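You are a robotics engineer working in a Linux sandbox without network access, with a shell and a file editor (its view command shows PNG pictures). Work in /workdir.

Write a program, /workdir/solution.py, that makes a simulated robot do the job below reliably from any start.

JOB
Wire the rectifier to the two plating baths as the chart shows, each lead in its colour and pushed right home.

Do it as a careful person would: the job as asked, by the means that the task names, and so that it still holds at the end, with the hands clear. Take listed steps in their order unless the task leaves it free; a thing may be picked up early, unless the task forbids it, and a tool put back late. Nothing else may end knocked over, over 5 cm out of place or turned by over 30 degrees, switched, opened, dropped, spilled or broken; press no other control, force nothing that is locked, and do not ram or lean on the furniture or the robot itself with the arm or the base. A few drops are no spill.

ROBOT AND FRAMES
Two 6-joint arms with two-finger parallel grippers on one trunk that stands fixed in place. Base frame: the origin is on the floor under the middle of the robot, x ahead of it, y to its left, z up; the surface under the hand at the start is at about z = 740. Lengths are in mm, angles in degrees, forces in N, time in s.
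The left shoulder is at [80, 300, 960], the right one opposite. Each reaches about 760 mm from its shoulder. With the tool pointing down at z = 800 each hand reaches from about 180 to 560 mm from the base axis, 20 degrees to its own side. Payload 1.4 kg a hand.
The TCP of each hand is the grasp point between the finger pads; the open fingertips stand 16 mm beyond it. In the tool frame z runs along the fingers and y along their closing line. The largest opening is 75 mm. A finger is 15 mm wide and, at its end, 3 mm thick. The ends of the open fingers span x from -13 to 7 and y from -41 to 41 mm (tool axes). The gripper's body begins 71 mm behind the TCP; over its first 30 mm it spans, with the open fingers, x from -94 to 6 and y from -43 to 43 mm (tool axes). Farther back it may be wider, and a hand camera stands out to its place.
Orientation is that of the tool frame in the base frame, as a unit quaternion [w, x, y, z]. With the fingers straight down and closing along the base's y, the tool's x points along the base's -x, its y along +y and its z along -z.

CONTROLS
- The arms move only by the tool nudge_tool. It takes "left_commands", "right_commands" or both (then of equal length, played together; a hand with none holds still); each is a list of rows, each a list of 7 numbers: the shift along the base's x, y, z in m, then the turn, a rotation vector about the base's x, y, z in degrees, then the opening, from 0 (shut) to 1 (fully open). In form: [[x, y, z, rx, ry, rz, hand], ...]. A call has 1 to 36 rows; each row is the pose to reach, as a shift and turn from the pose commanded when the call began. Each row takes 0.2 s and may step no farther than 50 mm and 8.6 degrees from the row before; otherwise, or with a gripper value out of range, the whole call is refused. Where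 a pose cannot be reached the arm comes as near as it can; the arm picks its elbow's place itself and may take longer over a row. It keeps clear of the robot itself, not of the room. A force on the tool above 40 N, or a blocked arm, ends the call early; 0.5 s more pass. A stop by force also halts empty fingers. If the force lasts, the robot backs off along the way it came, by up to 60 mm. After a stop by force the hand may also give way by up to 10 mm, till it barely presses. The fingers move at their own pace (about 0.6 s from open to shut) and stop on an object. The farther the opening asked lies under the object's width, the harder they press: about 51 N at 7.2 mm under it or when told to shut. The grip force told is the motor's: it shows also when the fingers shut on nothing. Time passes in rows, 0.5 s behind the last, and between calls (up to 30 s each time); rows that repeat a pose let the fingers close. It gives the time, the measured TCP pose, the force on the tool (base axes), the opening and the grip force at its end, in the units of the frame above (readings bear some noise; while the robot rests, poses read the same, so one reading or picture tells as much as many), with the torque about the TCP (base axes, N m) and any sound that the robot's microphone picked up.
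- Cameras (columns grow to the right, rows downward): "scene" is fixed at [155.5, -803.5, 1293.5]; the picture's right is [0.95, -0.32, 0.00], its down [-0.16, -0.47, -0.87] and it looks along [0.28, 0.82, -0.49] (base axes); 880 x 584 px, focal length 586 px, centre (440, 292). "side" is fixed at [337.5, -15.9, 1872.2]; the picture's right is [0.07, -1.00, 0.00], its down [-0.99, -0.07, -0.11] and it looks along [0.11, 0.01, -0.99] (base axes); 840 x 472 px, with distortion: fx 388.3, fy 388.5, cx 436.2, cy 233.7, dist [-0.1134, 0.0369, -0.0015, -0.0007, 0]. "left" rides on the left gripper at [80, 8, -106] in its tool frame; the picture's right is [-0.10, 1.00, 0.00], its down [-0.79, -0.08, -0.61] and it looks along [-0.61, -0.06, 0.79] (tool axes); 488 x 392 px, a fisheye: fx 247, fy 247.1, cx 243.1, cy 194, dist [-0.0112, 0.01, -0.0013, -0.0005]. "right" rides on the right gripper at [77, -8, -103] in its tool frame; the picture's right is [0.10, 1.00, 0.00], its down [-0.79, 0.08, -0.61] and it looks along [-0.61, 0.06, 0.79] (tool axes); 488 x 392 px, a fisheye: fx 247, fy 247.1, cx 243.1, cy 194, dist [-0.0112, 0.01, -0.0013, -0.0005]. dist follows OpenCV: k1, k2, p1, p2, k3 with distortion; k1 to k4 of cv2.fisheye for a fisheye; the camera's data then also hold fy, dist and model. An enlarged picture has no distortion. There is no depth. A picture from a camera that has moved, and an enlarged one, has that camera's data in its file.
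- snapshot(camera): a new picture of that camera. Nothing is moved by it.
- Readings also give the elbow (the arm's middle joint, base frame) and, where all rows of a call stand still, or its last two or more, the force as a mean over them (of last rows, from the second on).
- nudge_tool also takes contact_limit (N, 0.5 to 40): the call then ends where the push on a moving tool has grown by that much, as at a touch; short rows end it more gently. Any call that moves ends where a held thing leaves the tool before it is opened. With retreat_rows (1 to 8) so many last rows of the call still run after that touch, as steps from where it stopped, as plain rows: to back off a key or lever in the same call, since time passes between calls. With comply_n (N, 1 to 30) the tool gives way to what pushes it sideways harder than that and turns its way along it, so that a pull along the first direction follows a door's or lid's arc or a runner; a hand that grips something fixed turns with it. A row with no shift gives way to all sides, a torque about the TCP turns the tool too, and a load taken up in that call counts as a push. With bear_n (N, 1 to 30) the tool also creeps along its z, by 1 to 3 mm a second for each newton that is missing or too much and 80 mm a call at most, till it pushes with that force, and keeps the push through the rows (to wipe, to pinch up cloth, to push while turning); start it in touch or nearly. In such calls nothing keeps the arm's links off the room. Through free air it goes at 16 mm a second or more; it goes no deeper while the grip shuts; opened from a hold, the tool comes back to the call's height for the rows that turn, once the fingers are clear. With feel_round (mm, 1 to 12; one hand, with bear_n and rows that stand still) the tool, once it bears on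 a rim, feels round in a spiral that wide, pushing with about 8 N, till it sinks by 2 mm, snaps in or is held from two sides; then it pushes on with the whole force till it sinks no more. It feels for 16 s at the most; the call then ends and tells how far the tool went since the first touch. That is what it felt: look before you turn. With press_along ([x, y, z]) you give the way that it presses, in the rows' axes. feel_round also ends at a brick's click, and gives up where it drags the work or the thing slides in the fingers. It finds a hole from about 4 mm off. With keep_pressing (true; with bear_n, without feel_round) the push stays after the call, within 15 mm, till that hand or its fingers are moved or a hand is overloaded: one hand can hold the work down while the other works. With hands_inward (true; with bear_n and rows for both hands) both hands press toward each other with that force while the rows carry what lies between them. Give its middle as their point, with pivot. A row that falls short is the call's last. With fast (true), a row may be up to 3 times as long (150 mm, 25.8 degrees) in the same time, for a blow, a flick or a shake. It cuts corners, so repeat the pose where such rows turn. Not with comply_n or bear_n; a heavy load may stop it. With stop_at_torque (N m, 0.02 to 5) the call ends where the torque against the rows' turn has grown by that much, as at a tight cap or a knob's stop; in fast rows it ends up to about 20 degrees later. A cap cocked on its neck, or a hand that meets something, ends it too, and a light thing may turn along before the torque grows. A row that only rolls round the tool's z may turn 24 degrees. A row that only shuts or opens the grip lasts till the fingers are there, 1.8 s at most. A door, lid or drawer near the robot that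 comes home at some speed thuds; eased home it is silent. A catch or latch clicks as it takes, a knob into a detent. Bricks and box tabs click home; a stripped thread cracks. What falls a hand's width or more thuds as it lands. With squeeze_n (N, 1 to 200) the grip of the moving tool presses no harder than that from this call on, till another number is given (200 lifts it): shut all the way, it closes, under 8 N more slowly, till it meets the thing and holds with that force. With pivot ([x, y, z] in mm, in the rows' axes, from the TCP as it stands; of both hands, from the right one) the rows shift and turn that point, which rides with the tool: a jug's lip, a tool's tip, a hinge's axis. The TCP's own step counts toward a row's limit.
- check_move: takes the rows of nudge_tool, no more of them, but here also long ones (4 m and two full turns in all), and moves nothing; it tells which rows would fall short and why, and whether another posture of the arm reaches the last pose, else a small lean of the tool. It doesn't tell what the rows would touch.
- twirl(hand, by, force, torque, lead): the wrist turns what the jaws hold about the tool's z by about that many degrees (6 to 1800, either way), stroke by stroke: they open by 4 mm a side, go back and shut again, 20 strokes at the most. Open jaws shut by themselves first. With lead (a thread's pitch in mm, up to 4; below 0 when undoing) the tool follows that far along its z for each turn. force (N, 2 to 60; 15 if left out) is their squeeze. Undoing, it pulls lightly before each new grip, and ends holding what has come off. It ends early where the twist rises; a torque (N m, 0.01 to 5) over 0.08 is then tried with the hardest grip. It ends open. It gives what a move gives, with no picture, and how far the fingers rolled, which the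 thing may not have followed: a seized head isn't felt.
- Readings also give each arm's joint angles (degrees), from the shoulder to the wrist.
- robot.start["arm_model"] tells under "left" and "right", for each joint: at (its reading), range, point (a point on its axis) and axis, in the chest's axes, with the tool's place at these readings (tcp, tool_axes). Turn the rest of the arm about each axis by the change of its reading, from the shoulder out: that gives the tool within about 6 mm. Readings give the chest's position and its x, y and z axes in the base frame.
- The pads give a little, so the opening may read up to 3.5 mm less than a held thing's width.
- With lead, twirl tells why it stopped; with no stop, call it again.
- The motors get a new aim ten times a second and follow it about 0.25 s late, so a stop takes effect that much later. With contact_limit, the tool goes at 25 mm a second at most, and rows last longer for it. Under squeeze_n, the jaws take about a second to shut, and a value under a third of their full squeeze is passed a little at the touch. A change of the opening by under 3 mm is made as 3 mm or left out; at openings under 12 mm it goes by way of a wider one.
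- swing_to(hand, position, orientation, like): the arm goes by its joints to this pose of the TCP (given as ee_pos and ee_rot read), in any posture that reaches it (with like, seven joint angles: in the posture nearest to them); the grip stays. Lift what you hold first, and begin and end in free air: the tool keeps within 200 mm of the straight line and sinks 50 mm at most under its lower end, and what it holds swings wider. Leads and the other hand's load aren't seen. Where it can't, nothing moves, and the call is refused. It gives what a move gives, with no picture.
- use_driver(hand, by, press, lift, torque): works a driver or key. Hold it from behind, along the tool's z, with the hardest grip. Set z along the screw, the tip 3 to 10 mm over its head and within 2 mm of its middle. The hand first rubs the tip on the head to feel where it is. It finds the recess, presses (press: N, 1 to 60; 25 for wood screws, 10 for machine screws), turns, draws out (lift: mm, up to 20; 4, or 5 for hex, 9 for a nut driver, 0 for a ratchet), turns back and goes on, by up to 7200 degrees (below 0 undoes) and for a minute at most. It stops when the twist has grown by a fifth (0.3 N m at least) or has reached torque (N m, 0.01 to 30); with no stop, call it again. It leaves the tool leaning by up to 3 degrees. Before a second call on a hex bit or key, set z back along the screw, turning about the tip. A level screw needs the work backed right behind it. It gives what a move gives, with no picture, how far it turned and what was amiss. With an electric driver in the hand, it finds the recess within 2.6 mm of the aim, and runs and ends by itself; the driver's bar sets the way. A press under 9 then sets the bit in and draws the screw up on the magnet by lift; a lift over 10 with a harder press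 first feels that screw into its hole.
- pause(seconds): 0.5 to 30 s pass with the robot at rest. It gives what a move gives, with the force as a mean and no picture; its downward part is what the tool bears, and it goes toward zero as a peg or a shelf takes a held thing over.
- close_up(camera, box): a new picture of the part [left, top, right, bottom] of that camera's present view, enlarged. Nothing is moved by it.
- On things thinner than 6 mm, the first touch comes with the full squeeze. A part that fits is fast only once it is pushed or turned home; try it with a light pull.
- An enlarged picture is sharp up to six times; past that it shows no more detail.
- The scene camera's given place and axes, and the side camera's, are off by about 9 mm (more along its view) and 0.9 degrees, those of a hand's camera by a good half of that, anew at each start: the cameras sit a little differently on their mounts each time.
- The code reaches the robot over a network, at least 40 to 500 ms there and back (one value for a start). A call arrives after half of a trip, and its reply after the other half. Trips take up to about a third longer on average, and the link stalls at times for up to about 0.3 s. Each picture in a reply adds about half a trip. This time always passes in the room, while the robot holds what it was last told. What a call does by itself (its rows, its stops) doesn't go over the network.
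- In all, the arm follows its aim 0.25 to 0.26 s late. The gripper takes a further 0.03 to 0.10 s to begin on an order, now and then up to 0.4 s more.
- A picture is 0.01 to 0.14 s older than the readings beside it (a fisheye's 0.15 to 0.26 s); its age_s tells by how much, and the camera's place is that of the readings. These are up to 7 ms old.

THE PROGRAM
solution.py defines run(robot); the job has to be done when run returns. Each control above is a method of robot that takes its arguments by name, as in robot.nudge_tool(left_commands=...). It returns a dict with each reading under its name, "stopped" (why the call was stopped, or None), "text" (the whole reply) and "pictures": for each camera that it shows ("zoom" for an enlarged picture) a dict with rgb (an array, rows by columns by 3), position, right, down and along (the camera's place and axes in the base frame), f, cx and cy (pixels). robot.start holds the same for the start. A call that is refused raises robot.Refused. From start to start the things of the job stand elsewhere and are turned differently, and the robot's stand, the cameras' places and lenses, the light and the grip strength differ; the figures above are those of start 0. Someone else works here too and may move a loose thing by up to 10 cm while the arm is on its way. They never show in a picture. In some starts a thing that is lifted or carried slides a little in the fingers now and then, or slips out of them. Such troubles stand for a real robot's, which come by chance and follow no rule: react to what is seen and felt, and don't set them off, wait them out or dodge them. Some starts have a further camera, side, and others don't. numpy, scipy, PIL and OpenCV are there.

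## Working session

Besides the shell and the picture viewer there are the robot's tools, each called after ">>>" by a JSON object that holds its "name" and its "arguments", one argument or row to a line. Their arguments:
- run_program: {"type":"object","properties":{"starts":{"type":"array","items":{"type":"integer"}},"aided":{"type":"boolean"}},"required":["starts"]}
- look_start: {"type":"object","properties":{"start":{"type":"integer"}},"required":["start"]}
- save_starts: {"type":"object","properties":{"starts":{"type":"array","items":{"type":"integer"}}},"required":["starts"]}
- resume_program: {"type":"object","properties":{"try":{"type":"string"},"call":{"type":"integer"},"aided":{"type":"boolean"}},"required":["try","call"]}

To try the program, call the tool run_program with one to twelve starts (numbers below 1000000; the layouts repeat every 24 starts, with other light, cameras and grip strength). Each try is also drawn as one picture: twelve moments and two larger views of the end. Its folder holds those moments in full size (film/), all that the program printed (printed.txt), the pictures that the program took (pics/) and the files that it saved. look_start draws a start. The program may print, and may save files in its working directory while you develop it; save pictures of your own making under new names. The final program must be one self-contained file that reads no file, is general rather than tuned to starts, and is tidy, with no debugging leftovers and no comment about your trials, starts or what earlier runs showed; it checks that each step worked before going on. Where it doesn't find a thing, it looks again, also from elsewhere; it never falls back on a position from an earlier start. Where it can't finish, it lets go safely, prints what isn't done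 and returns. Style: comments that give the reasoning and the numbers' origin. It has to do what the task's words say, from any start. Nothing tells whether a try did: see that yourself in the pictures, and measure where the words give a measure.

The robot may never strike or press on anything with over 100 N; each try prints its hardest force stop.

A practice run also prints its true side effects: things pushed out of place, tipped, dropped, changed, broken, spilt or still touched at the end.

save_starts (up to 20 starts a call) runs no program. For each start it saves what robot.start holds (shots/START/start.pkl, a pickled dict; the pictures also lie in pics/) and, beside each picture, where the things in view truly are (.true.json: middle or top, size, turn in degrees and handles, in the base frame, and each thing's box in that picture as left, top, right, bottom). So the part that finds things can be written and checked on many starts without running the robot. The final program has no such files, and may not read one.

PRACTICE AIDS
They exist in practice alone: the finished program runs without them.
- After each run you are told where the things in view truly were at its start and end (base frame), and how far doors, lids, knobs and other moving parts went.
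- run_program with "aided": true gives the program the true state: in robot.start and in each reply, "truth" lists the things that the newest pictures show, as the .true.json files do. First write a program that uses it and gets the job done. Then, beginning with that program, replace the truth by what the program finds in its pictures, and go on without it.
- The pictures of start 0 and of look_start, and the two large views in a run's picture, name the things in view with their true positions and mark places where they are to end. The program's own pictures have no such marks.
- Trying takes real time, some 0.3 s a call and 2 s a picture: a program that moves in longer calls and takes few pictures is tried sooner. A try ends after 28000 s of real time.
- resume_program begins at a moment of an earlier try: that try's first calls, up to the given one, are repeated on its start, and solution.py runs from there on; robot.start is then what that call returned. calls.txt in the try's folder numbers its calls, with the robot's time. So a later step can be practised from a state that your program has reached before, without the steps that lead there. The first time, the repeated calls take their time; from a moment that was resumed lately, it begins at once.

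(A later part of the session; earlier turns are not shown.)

View /workdir/runs/041_start241/film.png

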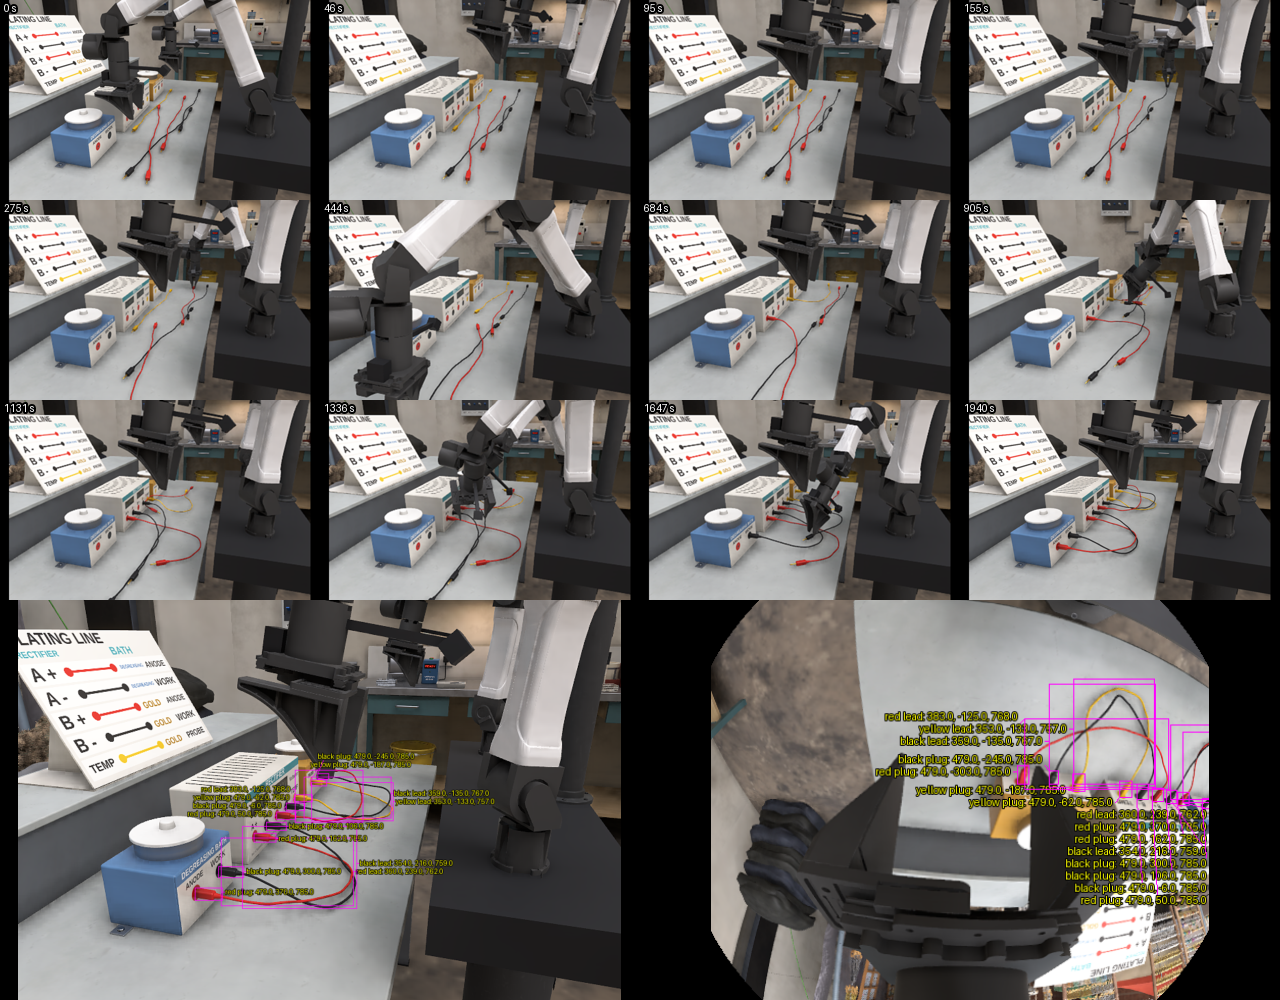

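```bash
cd /workdir && head -5 runs/041_start241/calls.txt | cut -c1-300; wc -l runs/041_start241/calls.txt; ls runs/041_start241/pics | wc -l; ls runs/041_start241/pics | tail -5; sed -n 640,800p runs/041_start241/calls.txt | cut -c1-110
```

```text
1 1.4 s swing_to
2 2.9 s swing_to
3 6.1 s nudge_tool
4 7.5 s pause
5 8.0 s snapshot
922 runs/041_start241/calls.txt
376
980_zoom.png
983_zoom.json
983_zoom.png
986_zoom.json
986_zoom.png
640 1381.2 s nudge_tool
641 1382.7 s nudge_tool
642 1384.3 s nudge_tool
643 1385.7 s nudge_tool
644 1390.3 s nudge_tool
645 1391.8 s pause
646 1392.2 s close_up
647 1395.0 s nudge_tool
648 1396.2 s nudge_tool
649 1397.7 s pause
650 1398.1 s close_up
651 1400.2 s nudge_tool
652 1401.4 s nudge_tool
653 1402.5 s nudge_tool
654 1403.7 s nudge_tool
655 1404.8 s nudge_tool
656 1406.8 s nudge_tool
657 1408.2 s nudge_tool
658 1411.6 s nudge_tool
659 1413.5 s nudge_tool
660 1415.9 s nudge_tool
661 1418.0 s nudge_tool
662 1420.2 s nudge_tool
663 1422.3 s nudge_tool
664 1424.8 s nudge_tool
665 1427.0 s nudge_tool
666 1428.9 s nudge_tool
667 1430.3 s pause
668 1430.8 s close_up
669 1434.6 s nudge_tool
670 1437.6 s nudge_tool
671 1439.0 s pause
672 1439.5 s close_up
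673 1440.1 s close_up
674 1440.8 s close_up
675 1441.5 s close_up
676 1452.4 s nudge_tool
677 1454.6 s nudge_tool
678 1458.4 s nudge_tool
679 1459.8 s pause
680 1460.2 s close_up
681 1462.5 s nudge_tool
682 1463.7 s nudge_tool
683 1465.4 s nudge_tool
684 1467.4 s nudge_tool
685 1469.4 s nudge_tool
686 1470.7 s nudge_tool
687 1473.0 s nudge_tool
688 1474.7 s nudge_tool
689 1476.4 s nudge_tool
690 1478.1 s nudge_tool
691 1483.8 s nudge_tool
692 1485.2 s pause
693 1485.6 s close_up
694 1488.4 s nudge_tool
695 1489.6 s nudge_tool
696 1491.1 s pause
697 1491.5 s close_up
698 1493.5 s nudge_tool
699 1494.6 s nudge_tool
700 1495.8 s nudge_tool
701 1497.8 s nudge_tool
702 1499.8 s nudge_tool
703 1502.3 s nudge_tool
704 1504.5 s nudge_tool
705 1506.6 s nudge_tool
706 1508.7 s nudge_tool
707 1511.1 s nudge_tool
708 1513.0 s nudge_tool
709 1515.0 s nudge_tool
710 1516.5 s pause
711 1516.9 s close_up
712 1521.5 s nudge_tool
713 1524.6 s nudge_tool
714 1526.0 s pause
715 1526.5 s close_up
716 1527.2 s close_up
717 1527.9 s close_up
718 1528.5 s close_up
719 1540.2 s nudge_tool
720 1542.0 s nudge_tool
721 1545.0 s nudge_tool
722 1546.5 s pause
723 1546.9 s close_up
724 1549.4 s nudge_tool
725 1550.6 s nudge_tool
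726 1551.8 s nudge_tool
727 1553.0 s nudge_tool
728 1554.9 s nudge_tool
729 1556.7 s nudge_tool
730 1558.6 s nudge_tool
731 1560.3 s nudge_tool
732 1563.4 s nudge_tool
733 1564.5 s swing_to
734 1567.0 s nudge_tool
735 1568.1 s swing_to
736 1569.5 s pause
737 1570.0 s close_up
738 1570.6 s close_up
739 1571.3 s close_up
740 1572.1 s close_up
741 1583.4 s nudge_tool
742 1585.1 s nudge_tool
743 1588.9 s nudge_tool
744 1590.4 s pause
745 1590.8 s close_up
746 1593.1 s nudge_tool
747 1594.9 s nudge_tool
748 1596.9 s nudge_tool
749 1598.9 s nudge_tool
750 1600.3 s nudge_tool
751 1602.2 s nudge_tool
752 1603.7 s nudge_tool
753 1605.2 s nudge_tool
754 1606.8 s nudge_tool
755 1608.3 s nudge_tool
756 1610.5 s nudge_tool
757 1612.5 s nudge_tool
758 1614.2 s nudge_tool
759 1618.0 s nudge_tool
760 1620.6 s nudge_tool
761 1622.0 s pause
762 1622.5 s close_up
763 1623.2 s close_up
764 1623.9 s close_up
765 1624.6 s close_up
766 1635.8 s nudge_tool
767 1637.9 s nudge_tool
768 1641.9 s nudge_tool
769 1643.4 s pause
770 1643.9 s close_up
771 1646.5 s nudge_tool
772 1648.4 s nudge_tool
773 1650.3 s nudge_tool
774 1652.5 s nudge_tool
775 1653.9 s nudge_tool
776 1655.6 s nudge_tool
777 1657.2 s nudge_tool
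778 1658.7 s nudge_tool
779 1660.3 s nudge_tool
780 1662.1 s nudge_tool
781 1663.6 s nudge_tool
782 1665.2 s nudge_tool
783 1666.9 s nudge_tool
784 1672.0 s nudge_tool
785 1673.5 s pause
786 1673.9 s close_up
787 1676.7 s nudge_tool
788 1677.8 s nudge_tool
789 1679.3 s pause
790 1679.7 s close_up
791 1681.7 s nudge_tool
792 1682.9 s nudge_tool
793 1684.0 s nudge_tool
794 1685.2 s nudge_tool
795 1687.2 s nudge_tool
796 1689.1 s nudge_tool
797 1691.7 s nudge_tool
798 1693.8 s nudge_tool
799 1696.0 s nudge_tool
800 1698.2 s nudge_tool
```

```bash
cd /workdir && sed -n 1,330p solution.py
```

```text
"""Wires the rectifier to the two plating baths with five banana-plug leads.

The arms first calibrate themselves on the row of sockets and on the plugs. Each lead is drawn out
toward its own bath, so that the cords cannot hook into each other. Then, end by end, one hand takes
a plug from behind and holds it before its socket, the other hand's camera looks on from the side,
and the plug is lined up and pushed straight in until it snaps home. Last, every plug is inspected.

Lengths are in mm and forces in N. Headings, tilts and rolls are in degrees, joint angles in radians.
"""
import contextlib
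import itertools
from collections import namedtuple

import cv2
import numpy as np
from scipy import ndimage
from scipy.optimize import least_squares
from scipy.spatial.distance import cdist
from scipy.spatial.transform import Rotation

# ---------------------------------------------------------------------------------------------------
# The things of the job. Their sizes were triangulated from hand-camera pictures; where they stand is
# found anew in each run.
# ---------------------------------------------------------------------------------------------------
BENCH = 740.0

# The three units are screwed down with their panels in one plane. Each socket: its colour and how
# far it lies to the left of the rectifier's middle.
SOCKETS = {
    "degreasing anode": ("red", 321.5), "degreasing work": ("black", 251.3),
    "A+": ("red", 112.5), "A-": ("black", 56.25), "B+": ("red", 0.0), "B-": ("black", -56.25),
    "temp": ("yellow", -112.5),
    "gold probe": ("yellow", -238.0), "gold work": ("black", -296.3), "gold anode": ("red", -354.6),
}
# The rectifier, the baths and their lids as boxes: right and left end, set-back from the panels, height.
BOXES = ((-147, 147, 0, 136), (203, 370, 0, 97), (-395, -198, 0, 97), (226, 347, 8, 130), (-357, -236, 8, 130))
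SOCKET_HEIGHT = 45.5
DISC_RADIUS = 11.2      # the coloured disc round each hole

# The lines of the chart: the lead's colour and the two sockets that it joins.
CHART = (
    ("red", "A+", "degreasing anode"),
    ("black", "A-", "degreasing work"),
    ("red", "B+", "gold anode"),
    ("black", "B-", "gold work"),
    ("yellow", "temp", "gold probe"),
)
COLOURS = ("red", "black", "yellow")
PARTNER = {a: b for _, *ends in CHART for a, b in (ends, ends[::-1])}
BATH_SOCKETS = {line[2] for line in CHART}

# A plug, measured from the middle of its square body: the body is 30 x 12 x 12, the pin 18 x 4, and
# a sleeve of 10 leads into the cord.
BODY_HALF, BODY_RADIUS = 15.0, 6.0
PIN_LENGTH, PIN_RADIUS = 18.0, 2.0
TIP, TAIL = BODY_HALF + PIN_LENGTH, 25.0
CORD_LENGTH = 450.0
PLUG_Z = BENCH + BODY_RADIUS

UP = np.array([0.0, 0.0, 1.0])
TOOL_DOWN = np.diag([-1.0, 1.0, -1.0])


class Trouble(Exception):
    """A step did not work; the message says which."""


def unit(v):
    v = np.asarray(v, float)
    return v / np.linalg.norm(v, axis=-1, keepdims=True)


def distance(a, b):
    return float(np.linalg.norm(np.subtract(a, b)))


def turn(vector):
    """The rotation matrix of a rotation vector."""
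    return cv2.Rodrigues(np.asarray(vector, float))[0]


def turn_vector(matrix):
    return Rotation.from_matrix(matrix).as_rotvec()


def wrap(degrees):
    return (degrees + 180.0) % 360.0 - 180.0


def level(heading):
    """The level unit vector with this heading."""
    return np.array([np.cos(np.radians(heading)), np.sin(np.radians(heading)), 0.0])


def heading_of(v):
    return float(np.degrees(np.arctan2(v[1], v[0])))


def attitude(heading, tilt, roll=0.0):
    """Tool axes with the fingers swung forward from straight down by tilt, then rolled about the heading."""
    h, t, r = np.radians([heading, tilt, roll])
    return turn([0, 0, h]) @ turn([r, 0, 0]) @ turn([0, -t, 0]) @ TOOL_DOWN


def round_kernel(size):
    return cv2.getStructuringElement(cv2.MORPH_ELLIPSE, (int(size) | 1, int(size) | 1))


def ramp(x, low, high):
    """0 at low, 1 at high, straight between."""
    return np.clip((x - low) / (high - low), 0.0, 1.0)


# ---------------------------------------------------------------------------------------------------
# Cameras and arms
# ---------------------------------------------------------------------------------------------------
class View:
    """A picture of a hand camera (fisheye or enlarged) with the camera's place and axes."""

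    def __init__(self, picture, place, axes):
        self.rgb = picture["rgb"]
        self.place, self.axes = place, axes
        self.focal = np.array([picture["f"], picture.get("fy", picture["f"])])
        self.centre = np.array([picture["cx"], picture["cy"]])
        self.fisheye = picture["dist"] if picture.get("model") == "fisheye" else None

    def _stretch(self, angle):
        return 1 + sum(k * angle ** (2 * i + 2) for i, k in enumerate(self.fisheye))

    def project(self, points):
        local = (np.asarray(points, float) - self.place) @ self.axes
        if self.fisheye is None:
            scale = 1 / np.maximum(local[..., 2], 1e-3)
        else:
            off_axis = np.hypot(local[..., 0], local[..., 1]) + 1e-9
            angle = np.arctan2(off_axis, local[..., 2])
            scale = angle * self._stretch(angle) / off_axis
        return local[..., :2] * scale[..., None] * self.focal + self.centre

    def shows(self, points):
        pixels = self.project(points)
        return bool(np.all(pixels > 0) and np.all(pixels < self.rgb.shape[1::-1]))

    def bearing(self, pixels):
        """The unit rays through pixels, in the camera's own axes."""
        x = (np.asarray(pixels, float) - self.centre) / self.focal
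        radius = np.linalg.norm(x, axis=-1, keepdims=True) + 1e-9
        angle = np.arctan(radius)
        if self.fisheye is not None:
            for _ in range(5):
                angle = radius / self._stretch(angle)
        return np.concatenate([x * np.sin(angle) / radius, np.cos(angle)], -1)

    def meet(self, pixels, point, normal):
        """Where the rays through pixels meet a plane; those that point away from it end far off."""
        rays = self.bearing(pixels) @ self.axes.T
        gap = (point - self.place) @ normal
        return self.place + rays * (abs(gap) / np.maximum(np.sign(gap) * rays @ normal, 1e-3))[..., None]

    def sample(self, points, image=None):
        """The picture (or another image of its size) read at a grid of points; 0 outside it."""
        pixels = self.project(points).astype(np.float32)
        image = self.rgb if image is None else image
        return cv2.remap(image.astype(np.float32), pixels[..., 0], pixels[..., 1], cv2.INTER_LINEAR)


class Chain:
    """The nominal kinematics of one arm, from robot.start["arm_model"]."""

    JOINTS = [0, 1, 3, 4, 5, 6]     # the third of the seven readings belongs to no moving joint

    def __init__(self, model, chest):
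        self.at = np.radians(model["at"])[self.JOINTS]
        self.range = np.radians(model["range"])[self.JOINTS]
        self.points = np.array(model["point"])[self.JOINTS] + chest
        self.axes = unit(np.array(model["axis"])[self.JOINTS])
        self.tcp = np.array(model["tcp"]) + chest
        self.tool = Rotation.from_matrix(np.array(model["tool_axes"]).T).as_matrix()

        # The last two axes cross in the wrist, and the three before them are parallel. So the arm
        # is a plane linkage on a turntable, which can be solved in closed form.
        base, shoulder, elbow, knuckle = self.points[:4]
        wrist = self.points[5] + self.axes[5] * ((self.points[4] - self.points[5]) @ self.axes[5])
        self.wrist = self.tool.T @ (wrist - self.tcp)
        self.links = distance(elbow, shoulder), distance(knuckle, elbow), distance(wrist, knuckle)
        self.shoulder = distance(shoulder[:2], base[:2]), shoulder[2]
        self.zero = self._angles(self.tcp, self.tool)
        across, back = unit(np.cross(UP, wrist - base)), -self.tool[:, 2]
        self.signs = np.sign(np.sum(self.axes * [UP, across, across, across, np.cross(across, back), back], 1))
        self.range[2, 0] = self.at[2] - self.zero[2] + np.radians(15)     # the elbow is never quite stretched

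    def forward(self, q):
        """The TCP, the tool's axes, and a point and the direction of each joint's axis."""
        rotation, shift, points, axes = np.eye(3), np.zeros(3), [], []
        for point, axis, angle in zip(self.points, self.axes, q - self.at):
            points.append(rotation @ point + shift)
            axes.append(rotation @ axis)
            rotation = rotation @ turn(axis * angle)
            shift = points[-1] - rotation @ point
        return rotation @ self.tcp + shift, rotation @ self.tool, np.array(points), np.array(axes)

    def jacobian(self, q):
        tcp, _, points, axes = self.forward(q)
        return np.vstack([np.cross(axes, tcp - points).T, axes.T])

    def _angles(self, tcp, tool):
        upper, fore, hand = self.links
        wrist = tcp + tool @ self.wrist
        out = wrist - self.points[0]
        swing = np.arctan2(out[1], out[0])
        m = turn([0, 0, -swing]) @ tool @ TOOL_DOWN
        pitch, yaw, roll = np.arctan2(m[0, 2], m[2, 2]), np.arcsin(-m[1, 2]), np.arctan2(m[1, 0], m[1, 1])
        r = np.hypot(out[0], out[1]) + hand * np.sin(pitch) - self.shoulder[0]
        z = wrist[2] + hand * np.cos(pitch) - self.shoulder[1]
        bend = np.arccos(np.clip((r * r + z * z - upper ** 2 - fore ** 2) / (2 * upper * fore), -1, 1))
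        lean = np.arctan2(r, z) - np.arctan2(fore * np.sin(bend), upper + fore * np.cos(bend))
        return np.array([swing, lean, bend, pitch - lean - bend, yaw, roll])

    def inverse(self, tcp, tool):
        return self.at + self.signs * (self._angles(np.asarray(tcp, float), tool) - self.zero)

    def margin(self, tcp, tool):
        """Degrees left to the nearest joint stop at this pose; below 0 it is out of reach."""
        q = self.inverse(tcp, tool)
        return float(np.degrees(np.minimum(q - self.range[:, 0], self.range[:, 1] - q).min()))


# The joints' readings, and which side (-1 to 1) of its play the first joint rests against. The other
# joints are held to one side by gravity.
Posture = namedtuple("Posture", "q play")


class Arm:
    """One arm with its camera. Poses given to it and by it are true ones, as far as it is calibrated."""

    # Measured by ramping each joint's command to and fro in free air: how far a joint trails its
    # command through friction, how far it hangs off it, and the first joint's play to each side.
    FRICTION = np.radians([0.22, 0.75, 0.55, 0.35, 0.40, 0.40])
    DROOP = np.radians([0.0, -0.08, -0.15, 0.05, 0.0, 0.0])
    PLAY = np.radians(0.15)
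    # N mm per radian of lag; with these a push against a wall leaves the readings where they are.
    STIFFNESS = 1000.0 * np.array([75, 75, 75, 9.4, 9.4, 9.4])

    # The calibration's unknowns and the spread expected of each: joint offsets, sag (per m of lever
    # of the hand's weight), the base's shift and turn, the camera's shift and turn on its mount.
    SPREAD = np.r_[[0.02] * 3, [0.045] * 3, [0.0, 0.02, 0.02, 0.06, 0.06, 0.0], [12, 8, 8], [0.006, 0.02, 0.006],
                   [8] * 3, [0.009] * 3]
    USUAL_SAG = np.array([0.0, 0.02, 0.015, 0.04, 0.11, 0.0])
    # The corners of the open fingers that stand out in the hand's own camera, in tool axes.
    FINGERTIPS = np.array([[7.0, 39.65, 16.0], [7.0, -39.65, 16.0]])

    def __init__(self, rig, hand):
        start = rig.robot.start
        self.rig, self.hand = rig, hand
        self.side = 1 if hand == "left" else -1
        self.chain = Chain(start["arm_model"][hand], np.array(start["chest position"]))
        self.lens = start["pictures"][hand]
        self.mount = (self.chain.tool.T @ (self.lens["position"] - self.chain.tcp),
                      self.chain.tool.T @ np.array([self.lens[k] for k in ("right", "down", "along")]).T)
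        self.errors = np.zeros(len(self.SPREAD))
        self.posture = Posture(self.chain.at, 0.0)
        self.command = self.chain.at    # the joint angles of the pose last commanded
        self.adrift = True              # whether these are only a guess
        self.opening = self.width = 75.0

    # ---- where it is
    def read(self, reply):
        """Takes in a reply. The joints are told to 0.1 degree (1 mm), so the TCP's reading refines them."""
        q = np.radians(reply[self.hand + "_joint angles"])[Chain.JOINTS]
        w, x, y, z = reply[self.hand + "_ee_rot"]
        tcp, tool = self.chain.forward(q)[:2]
        miss = np.r_[reply[self.hand + "_ee_pos"] - tcp,
                     turn_vector(Rotation.from_quat([x, y, z, w]).as_matrix() @ tool.T)]
        weight = 1 / np.r_[[0.06] * 3, [6e-4] * 3]
        q = q + np.linalg.lstsq(np.vstack([self.chain.jacobian(q) * weight[:, None], np.eye(6) / 5e-4]),
                                np.r_[miss * weight, np.zeros(6)], rcond=None)[0]
        self.posture = self._moved(self.posture, q)
        self.width = reply[self.hand + "_grip_width"]

    def _moved(self, posture, q):
        return Posture(q, np.clip(posture.play + (q[0] - posture.q[0]) / self.PLAY, -1, 1))

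    def pose(self, posture=None):
        """The true TCP and tool axes, now or at another posture."""
        q, play = self.posture if posture is None else posture
        e = self.errors * self.SPREAD
        tcp, tool, points, axes = self.chain.forward(q)
        lever = (tcp + tool @ (self.chain.wrist + [0, 0, 70]) - points) / 1000
        load = lever[:, 0] * axes[:, 1] - lever[:, 1] * axes[:, 0]
        q = q + e[:6] + (self.USUAL_SAG + e[6:12]) * load
        q[0] -= play * self.PLAY
        tcp, tool = self.chain.forward(q)[:2]
        lean, base = turn(e[15:18]), self.chain.points[0]
        return lean @ (tcp - base) + base + e[12:15], lean @ tool

    def camera_mount(self):
        e = self.errors * self.SPREAD
        return self.mount[0] + e[18:21], turn(e[21:24]) @ self.mount[1]

    def camera(self, posture=None):
        (tcp, tool), (place, axes) = self.pose(posture), self.camera_mount()
        return tcp + tool @ place, tool @ axes

    def joints_for(self, tcp, tool):
        """The readings at which the tool truly has this pose, with the play at its middle."""
        q = self.chain.inverse(tcp, tool)
        for _ in range(4):
            got, got_tool = self.pose(Posture(q, 0.0))
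            step = np.linalg.lstsq(self.chain.jacobian(q), np.r_[tcp - got, turn_vector(tool @ got_tool.T)],
                                   rcond=None)[0]
            q = q + step * min(1.0, 0.2 / (np.abs(step).max() + 1e-9))
        return np.clip(q, *self.chain.range.T)

    def reaches(self, tcp, tool):
        if self.chain.margin(tcp, tool) < -10:
            return False
        q = self.joints_for(tcp, tool)
        return np.abs(q - self.chain.range.T).min() > np.radians(3) and distance(self.pose((q, 0))[0], tcp) < 1

    def parking(self):
        """A pose high up on the arm's own side, clear of the work and of the other arm."""
        return np.array([270.0, 430.0 * self.side, 1020.0]), attitude(0, 10)

    # ---- looking
    def sees(self, view, points):
        """Which points lie on the open side of the line through the fingertips in this arm's view."""
        place, axes = self.camera_mount()
        normal = unit(np.cross(*(self.FINGERTIPS - place))) @ axes
        return unit(points - view.place) @ view.axes @ normal * np.sign(normal[1]) < -0.01
```

```bash
cd /workdir && python3 - <<'E'
import glob,os
L=[l.split() for l in open('runs/041_start241/calls.txt')]
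pc=[l[0] for l in L if l[3] in('close_up','snapshot')]
P=sorted(glob.glob('runs/041_start241/pics/*.png'),key=lambda p:int(os.path.basename(p).split('_')[0]))
print(len(pc),len(P))
P=P[len(P)-len(pc):]
for c,p in zip(pc,P):
    if 700<int(c)<770: print(c,p)
E
sed -n 330,520p solution.py
```

```text
184 188
711 runs/041_start241/pics/771_zoom.png
715 runs/041_start241/pics/775_zoom.png
716 runs/041_start241/pics/776_zoom.png
717 runs/041_start241/pics/777_zoom.png
718 runs/041_start241/pics/778_zoom.png
723 runs/041_start241/pics/783_zoom.png
737 runs/041_start241/pics/798_zoom.png
738 runs/041_start241/pics/799_zoom.png
739 runs/041_start241/pics/800_zoom.png
740 runs/041_start241/pics/801_zoom.png
745 runs/041_start241/pics/806_zoom.png
762 runs/041_start241/pics/823_zoom.png
763 runs/041_start241/pics/824_zoom.png
764 runs/041_start241/pics/825_zoom.png
765 runs/041_start241/pics/826_zoom.png

    def snapshot(self):
        picture = self.rig.call("snapshot", camera=self.hand)["pictures"][self.hand]
        return View(picture, *self.camera())

    def enlarge(self, box):
        picture = self.rig.call("close_up", camera=self.hand, box=[int(round(v)) for v in box])
        return View(picture["pictures"]["zoom"], *self.camera())

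    def look_at(self, point, radius):
        """An enlarged picture of what lies within radius of a point."""
        wide = View(self.lens, *self.camera())
        size = np.array(wide.rgb.shape[1::-1])
        half = np.clip(wide.focal[0] * radius / distance(point, wide.place), 20, 150)
        middle = np.clip(wide.project(point), half, size - half)
        return self.enlarge([*(middle - half), *(middle + half)])

    # ---- moving
    def swing(self, tcp, tool):
        """A move to an absolute pose, after which the commanded pose is known for certain."""
        q = self.joints_for(tcp, tool)
        tcp, tool = self.chain.forward(q)[:2]
        x, y, z, w = Rotation.from_matrix(tool).as_quat().tolist()
        self.rig.call("swing_to", hand=self.hand, position=tcp.tolist(), orientation=[w, x, y, z],
                      like=np.insert(np.degrees(q), 2, 0).tolist())
        self.command, self.adrift = q, False

    def send(self, commands, opening=None):
        """Plays joint commands as rows, which count from the pose last commanded."""
        self.opening = self.opening if opening is None else opening
        for first in range(0, len(commands), 36):
            start, start_tool = self.chain.forward(self.command)[:2]
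            rows = []
            for q in commands[first:first + 36]:
                tcp, tool = self.chain.forward(q)[:2]
                rows.append(np.r_[(tcp - start) / 1000, np.degrees(turn_vector(tool @ start_tool.T)),
                                  self.opening / 75].tolist())
            reply = self.rig.call("nudge_tool", **{self.hand + "_commands": rows})
            self.command = q
            if reply["stopped"] or "out of reach" in reply["text"]:
                # A stop sets the commands of both arms to where the arms were at that moment.
                for arm in self.rig.arms if reply["stopped"] else [self]:
                    arm.command, arm.adrift = arm.posture.q, True
                raise Trouble(f"the {self.hand} hand's move ended early ({reply['stopped'] or 'out of reach'})")

    def _rows_between(self, a, b, pace):
        """Joint steps from a to b, none longer than pace mm or pace / 5 degrees at the tool."""
        poses = [self.chain.forward(a + (b - a) * s)[:2] for s in np.linspace(0, 1, 5)]
        longest = max(max(distance(p0, p1), 5 * np.degrees(np.linalg.norm(turn_vector(r1 @ r0.T))))
                      for (p0, r0), (p1, r1) in zip(poses, poses[1:]))
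        count = max(1, int(np.ceil(4 * longest / pace)))
        return [a + (b - a) * (i + 1) / count for i in range(count)]

    def follow(self, path, opening=None):
        """Goes through joint angles, commanding each joint ahead by what its friction and play take."""
        posture, commands = self.posture, [self.command]
        lag = np.clip(self.command - posture.q, -0.025, 0.025)
        for q in path:
            swing = q[0] - posture.q[0] + posture.play * self.PLAY
            q = q + np.eye(6)[0] * self.PLAY * (np.sign(swing) if abs(swing) > 4e-4 else posture.play)
            step = q - posture.q
            lag = lag + ramp(np.abs(step), 0, np.radians(0.1)) * (np.sign(step) * self.FRICTION + self.DROOP - lag)
            commands += self._rows_between(commands[-1], q + lag, 41)
            posture = self._moved(posture, q)
            if abs(q[0] - path[-1][0]) > 3 * self.PLAY:
                self.posture = posture      # the next reading is reached from this side
        self.send(commands[1:], opening)

    def line(self, start, end, pace=30.0):
        """Joint angles along the straight way between two poses, pace mm apart."""
        swing = turn_vector(end[1] @ start[1].T)
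        count = int(np.ceil(max(1, distance(start[0], end[0]) / pace, np.degrees(np.linalg.norm(swing)) / 6)))
        return [self.joints_for(start[0] + (end[0] - start[0]) * s, turn(swing * s) @ start[1])
                for s in np.arange(1, count + 1) / count]

    def arc(self, start, end, pace=33.0):
        """Joint angles from pose to pose with each joint turning evenly."""
        return self._rows_between(self.joints_for(*start), self.joints_for(*end), pace)

    def travel(self, tcp, tool, opening=None):
        self.follow(self.arc(self.pose(), (tcp, tool)), opening)

    def glide(self, tcp, tool, pace=15.0, opening=None):
        self.follow(self.line(self.pose(), (tcp, tool), pace), opening)

    def settle(self, tcp, tool, along, tolerance):
        """Goes to a pose and, as the joints stick and slip, corrects what it misses across a direction."""
        for _ in range(5):
            self.glide(tcp, tool, 8)
            if np.linalg.norm(np.cross(tcp - self.pose()[0], along)) < tolerance:
                break

    def grip(self, opening):
        """Opens or shuts in place; the rows outlast the fingers' delay and their 0.6 s of travel."""
        self.send([self.command] * 4, opening)

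    def press(self, steps):
        """Goes through steps of (tcp, tool, force), pushing with that force at that pose.

        The wrist is eight times softer than the shoulder, so a command that is merely shifted ahead
        bends the wrist and drags the tip downward. Each joint is instead given the lag at which it
        bears its own share of the force.
        """
        last, drag, commands = self.posture.q, 0.0, [self.command]
        for tcp, tool, force in steps:
            q = self.joints_for(tcp, tool)
            q[0] += self.posture.play * self.PLAY
            drag = drag + ramp(np.abs(q - last), 0, np.radians(0.15)) * (np.sign(q - last) * self.FRICTION - drag)
            share = force @ self.chain.jacobian(q)[:3] / self.STIFFNESS
            commands += self._rows_between(commands[-1], q + drag + self.DROOP + share, 25)
            last = q
        self.send(commands[1:])


class Rig:
    """The robot's two arms, kept up to date from every reply."""

    def __init__(self, robot):
        self.robot = robot
        self.arms = [Arm(self, "left"), Arm(self, "right")]
        self.snapped = self.popped = False      # whether a plug was heard to go home, or to come out

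    def call(self, control, **arguments):
        try:
            reply = getattr(self.robot, control)(**arguments)
        except self.robot.Refused as refusal:
            raise Trouble(f"{control} was refused ({refusal})") from refusal
        self.snapped |= "snap" in str(reply.get("heard"))
        self.popped |= "pop" in str(reply.get("heard"))
        if "left_ee_pos" in reply:
            for arm in self.arms:
                arm.read(reply)
        return reply

    def other(self, arm):
        return self.arms[arm is self.arms[0]]

    def rest(self):
        """A picture is up to 0.26 s older than its readings, so the arms come to rest before one."""
        self.call("pause", seconds=0.5)


# ---------------------------------------------------------------------------------------------------
# The survey: finds the row of sockets and calibrates both arms on it
# ---------------------------------------------------------------------------------------------------
def whitened(rgb, size):
    """Each channel as a share of the pale ground within size pixels, which undoes light and colour cast."""
    size, rgb = int(size) | 1, rgb.astype(np.float32)
    dull = cv2.GaussianBlur(rgb.min(-1), (0, 0), 1 + size / 40) + 1
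    ground = cv2.morphologyEx(dull, cv2.MORPH_CLOSE, np.ones((size, size), np.uint8))
    pale = (dull / ground) ** 8 * dull ** 2
    window = (2 * size + 1,) * 2
    cast = cv2.blur((rgb + 1) * pale[..., None], window) / cv2.blur(dull * pale, window)[..., None]
    return rgb / (ground[..., None] * cast)


def colour_name(shares):
    red, green, blue = shares
    return "black" if red < 1.4 * blue + 0.1 else "red" if green - blue < 0.35 * (red - blue) else "yellow"


class Row:
    """Where the panels stand."""

    def __init__(self, x, y, heading):
        self.numbers = np.array([x, y, heading])
        self.middle = np.array([x, y, BENCH + SOCKET_HEIGHT])
        self.heading, self.inward, self.left = heading, level(heading), level(heading + 90)

    def socket(self, name):
        return self.middle + self.left * SOCKETS[name][1]

    def place(self, before, left, height):
        """The point so far before the panels, left of their middle and above the bench."""
        before, left, height = (np.asarray(v, float)[..., None] for v in (before, left, height))
        return self.middle - self.inward * before + self.left * left + UP * (height - SOCKET_HEIGHT)

    def before(self, points):
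        return (self.middle - points) @ self.inward

    def leftward(self, points):
        return (points - self.middle) @ self.left


def find_discs(view):
    """The colour and pixel of each clean ellipse on a pale ground."""
    zoom = 3    # for outlines finer than a pixel
    image = cv2.resize(whitened(view.rgb, 41), None, fx=zoom, fy=zoom, interpolation=cv2.INTER_CUBIC)
    # Red, yellow and black all lack blue. Opening the mask rids it of lettering.
    mask = cv2.morphologyEx(np.uint8(image[..., 2] < 0.6), cv2.MORPH_OPEN, round_kernel(3 * zoom))
    discs = []
```

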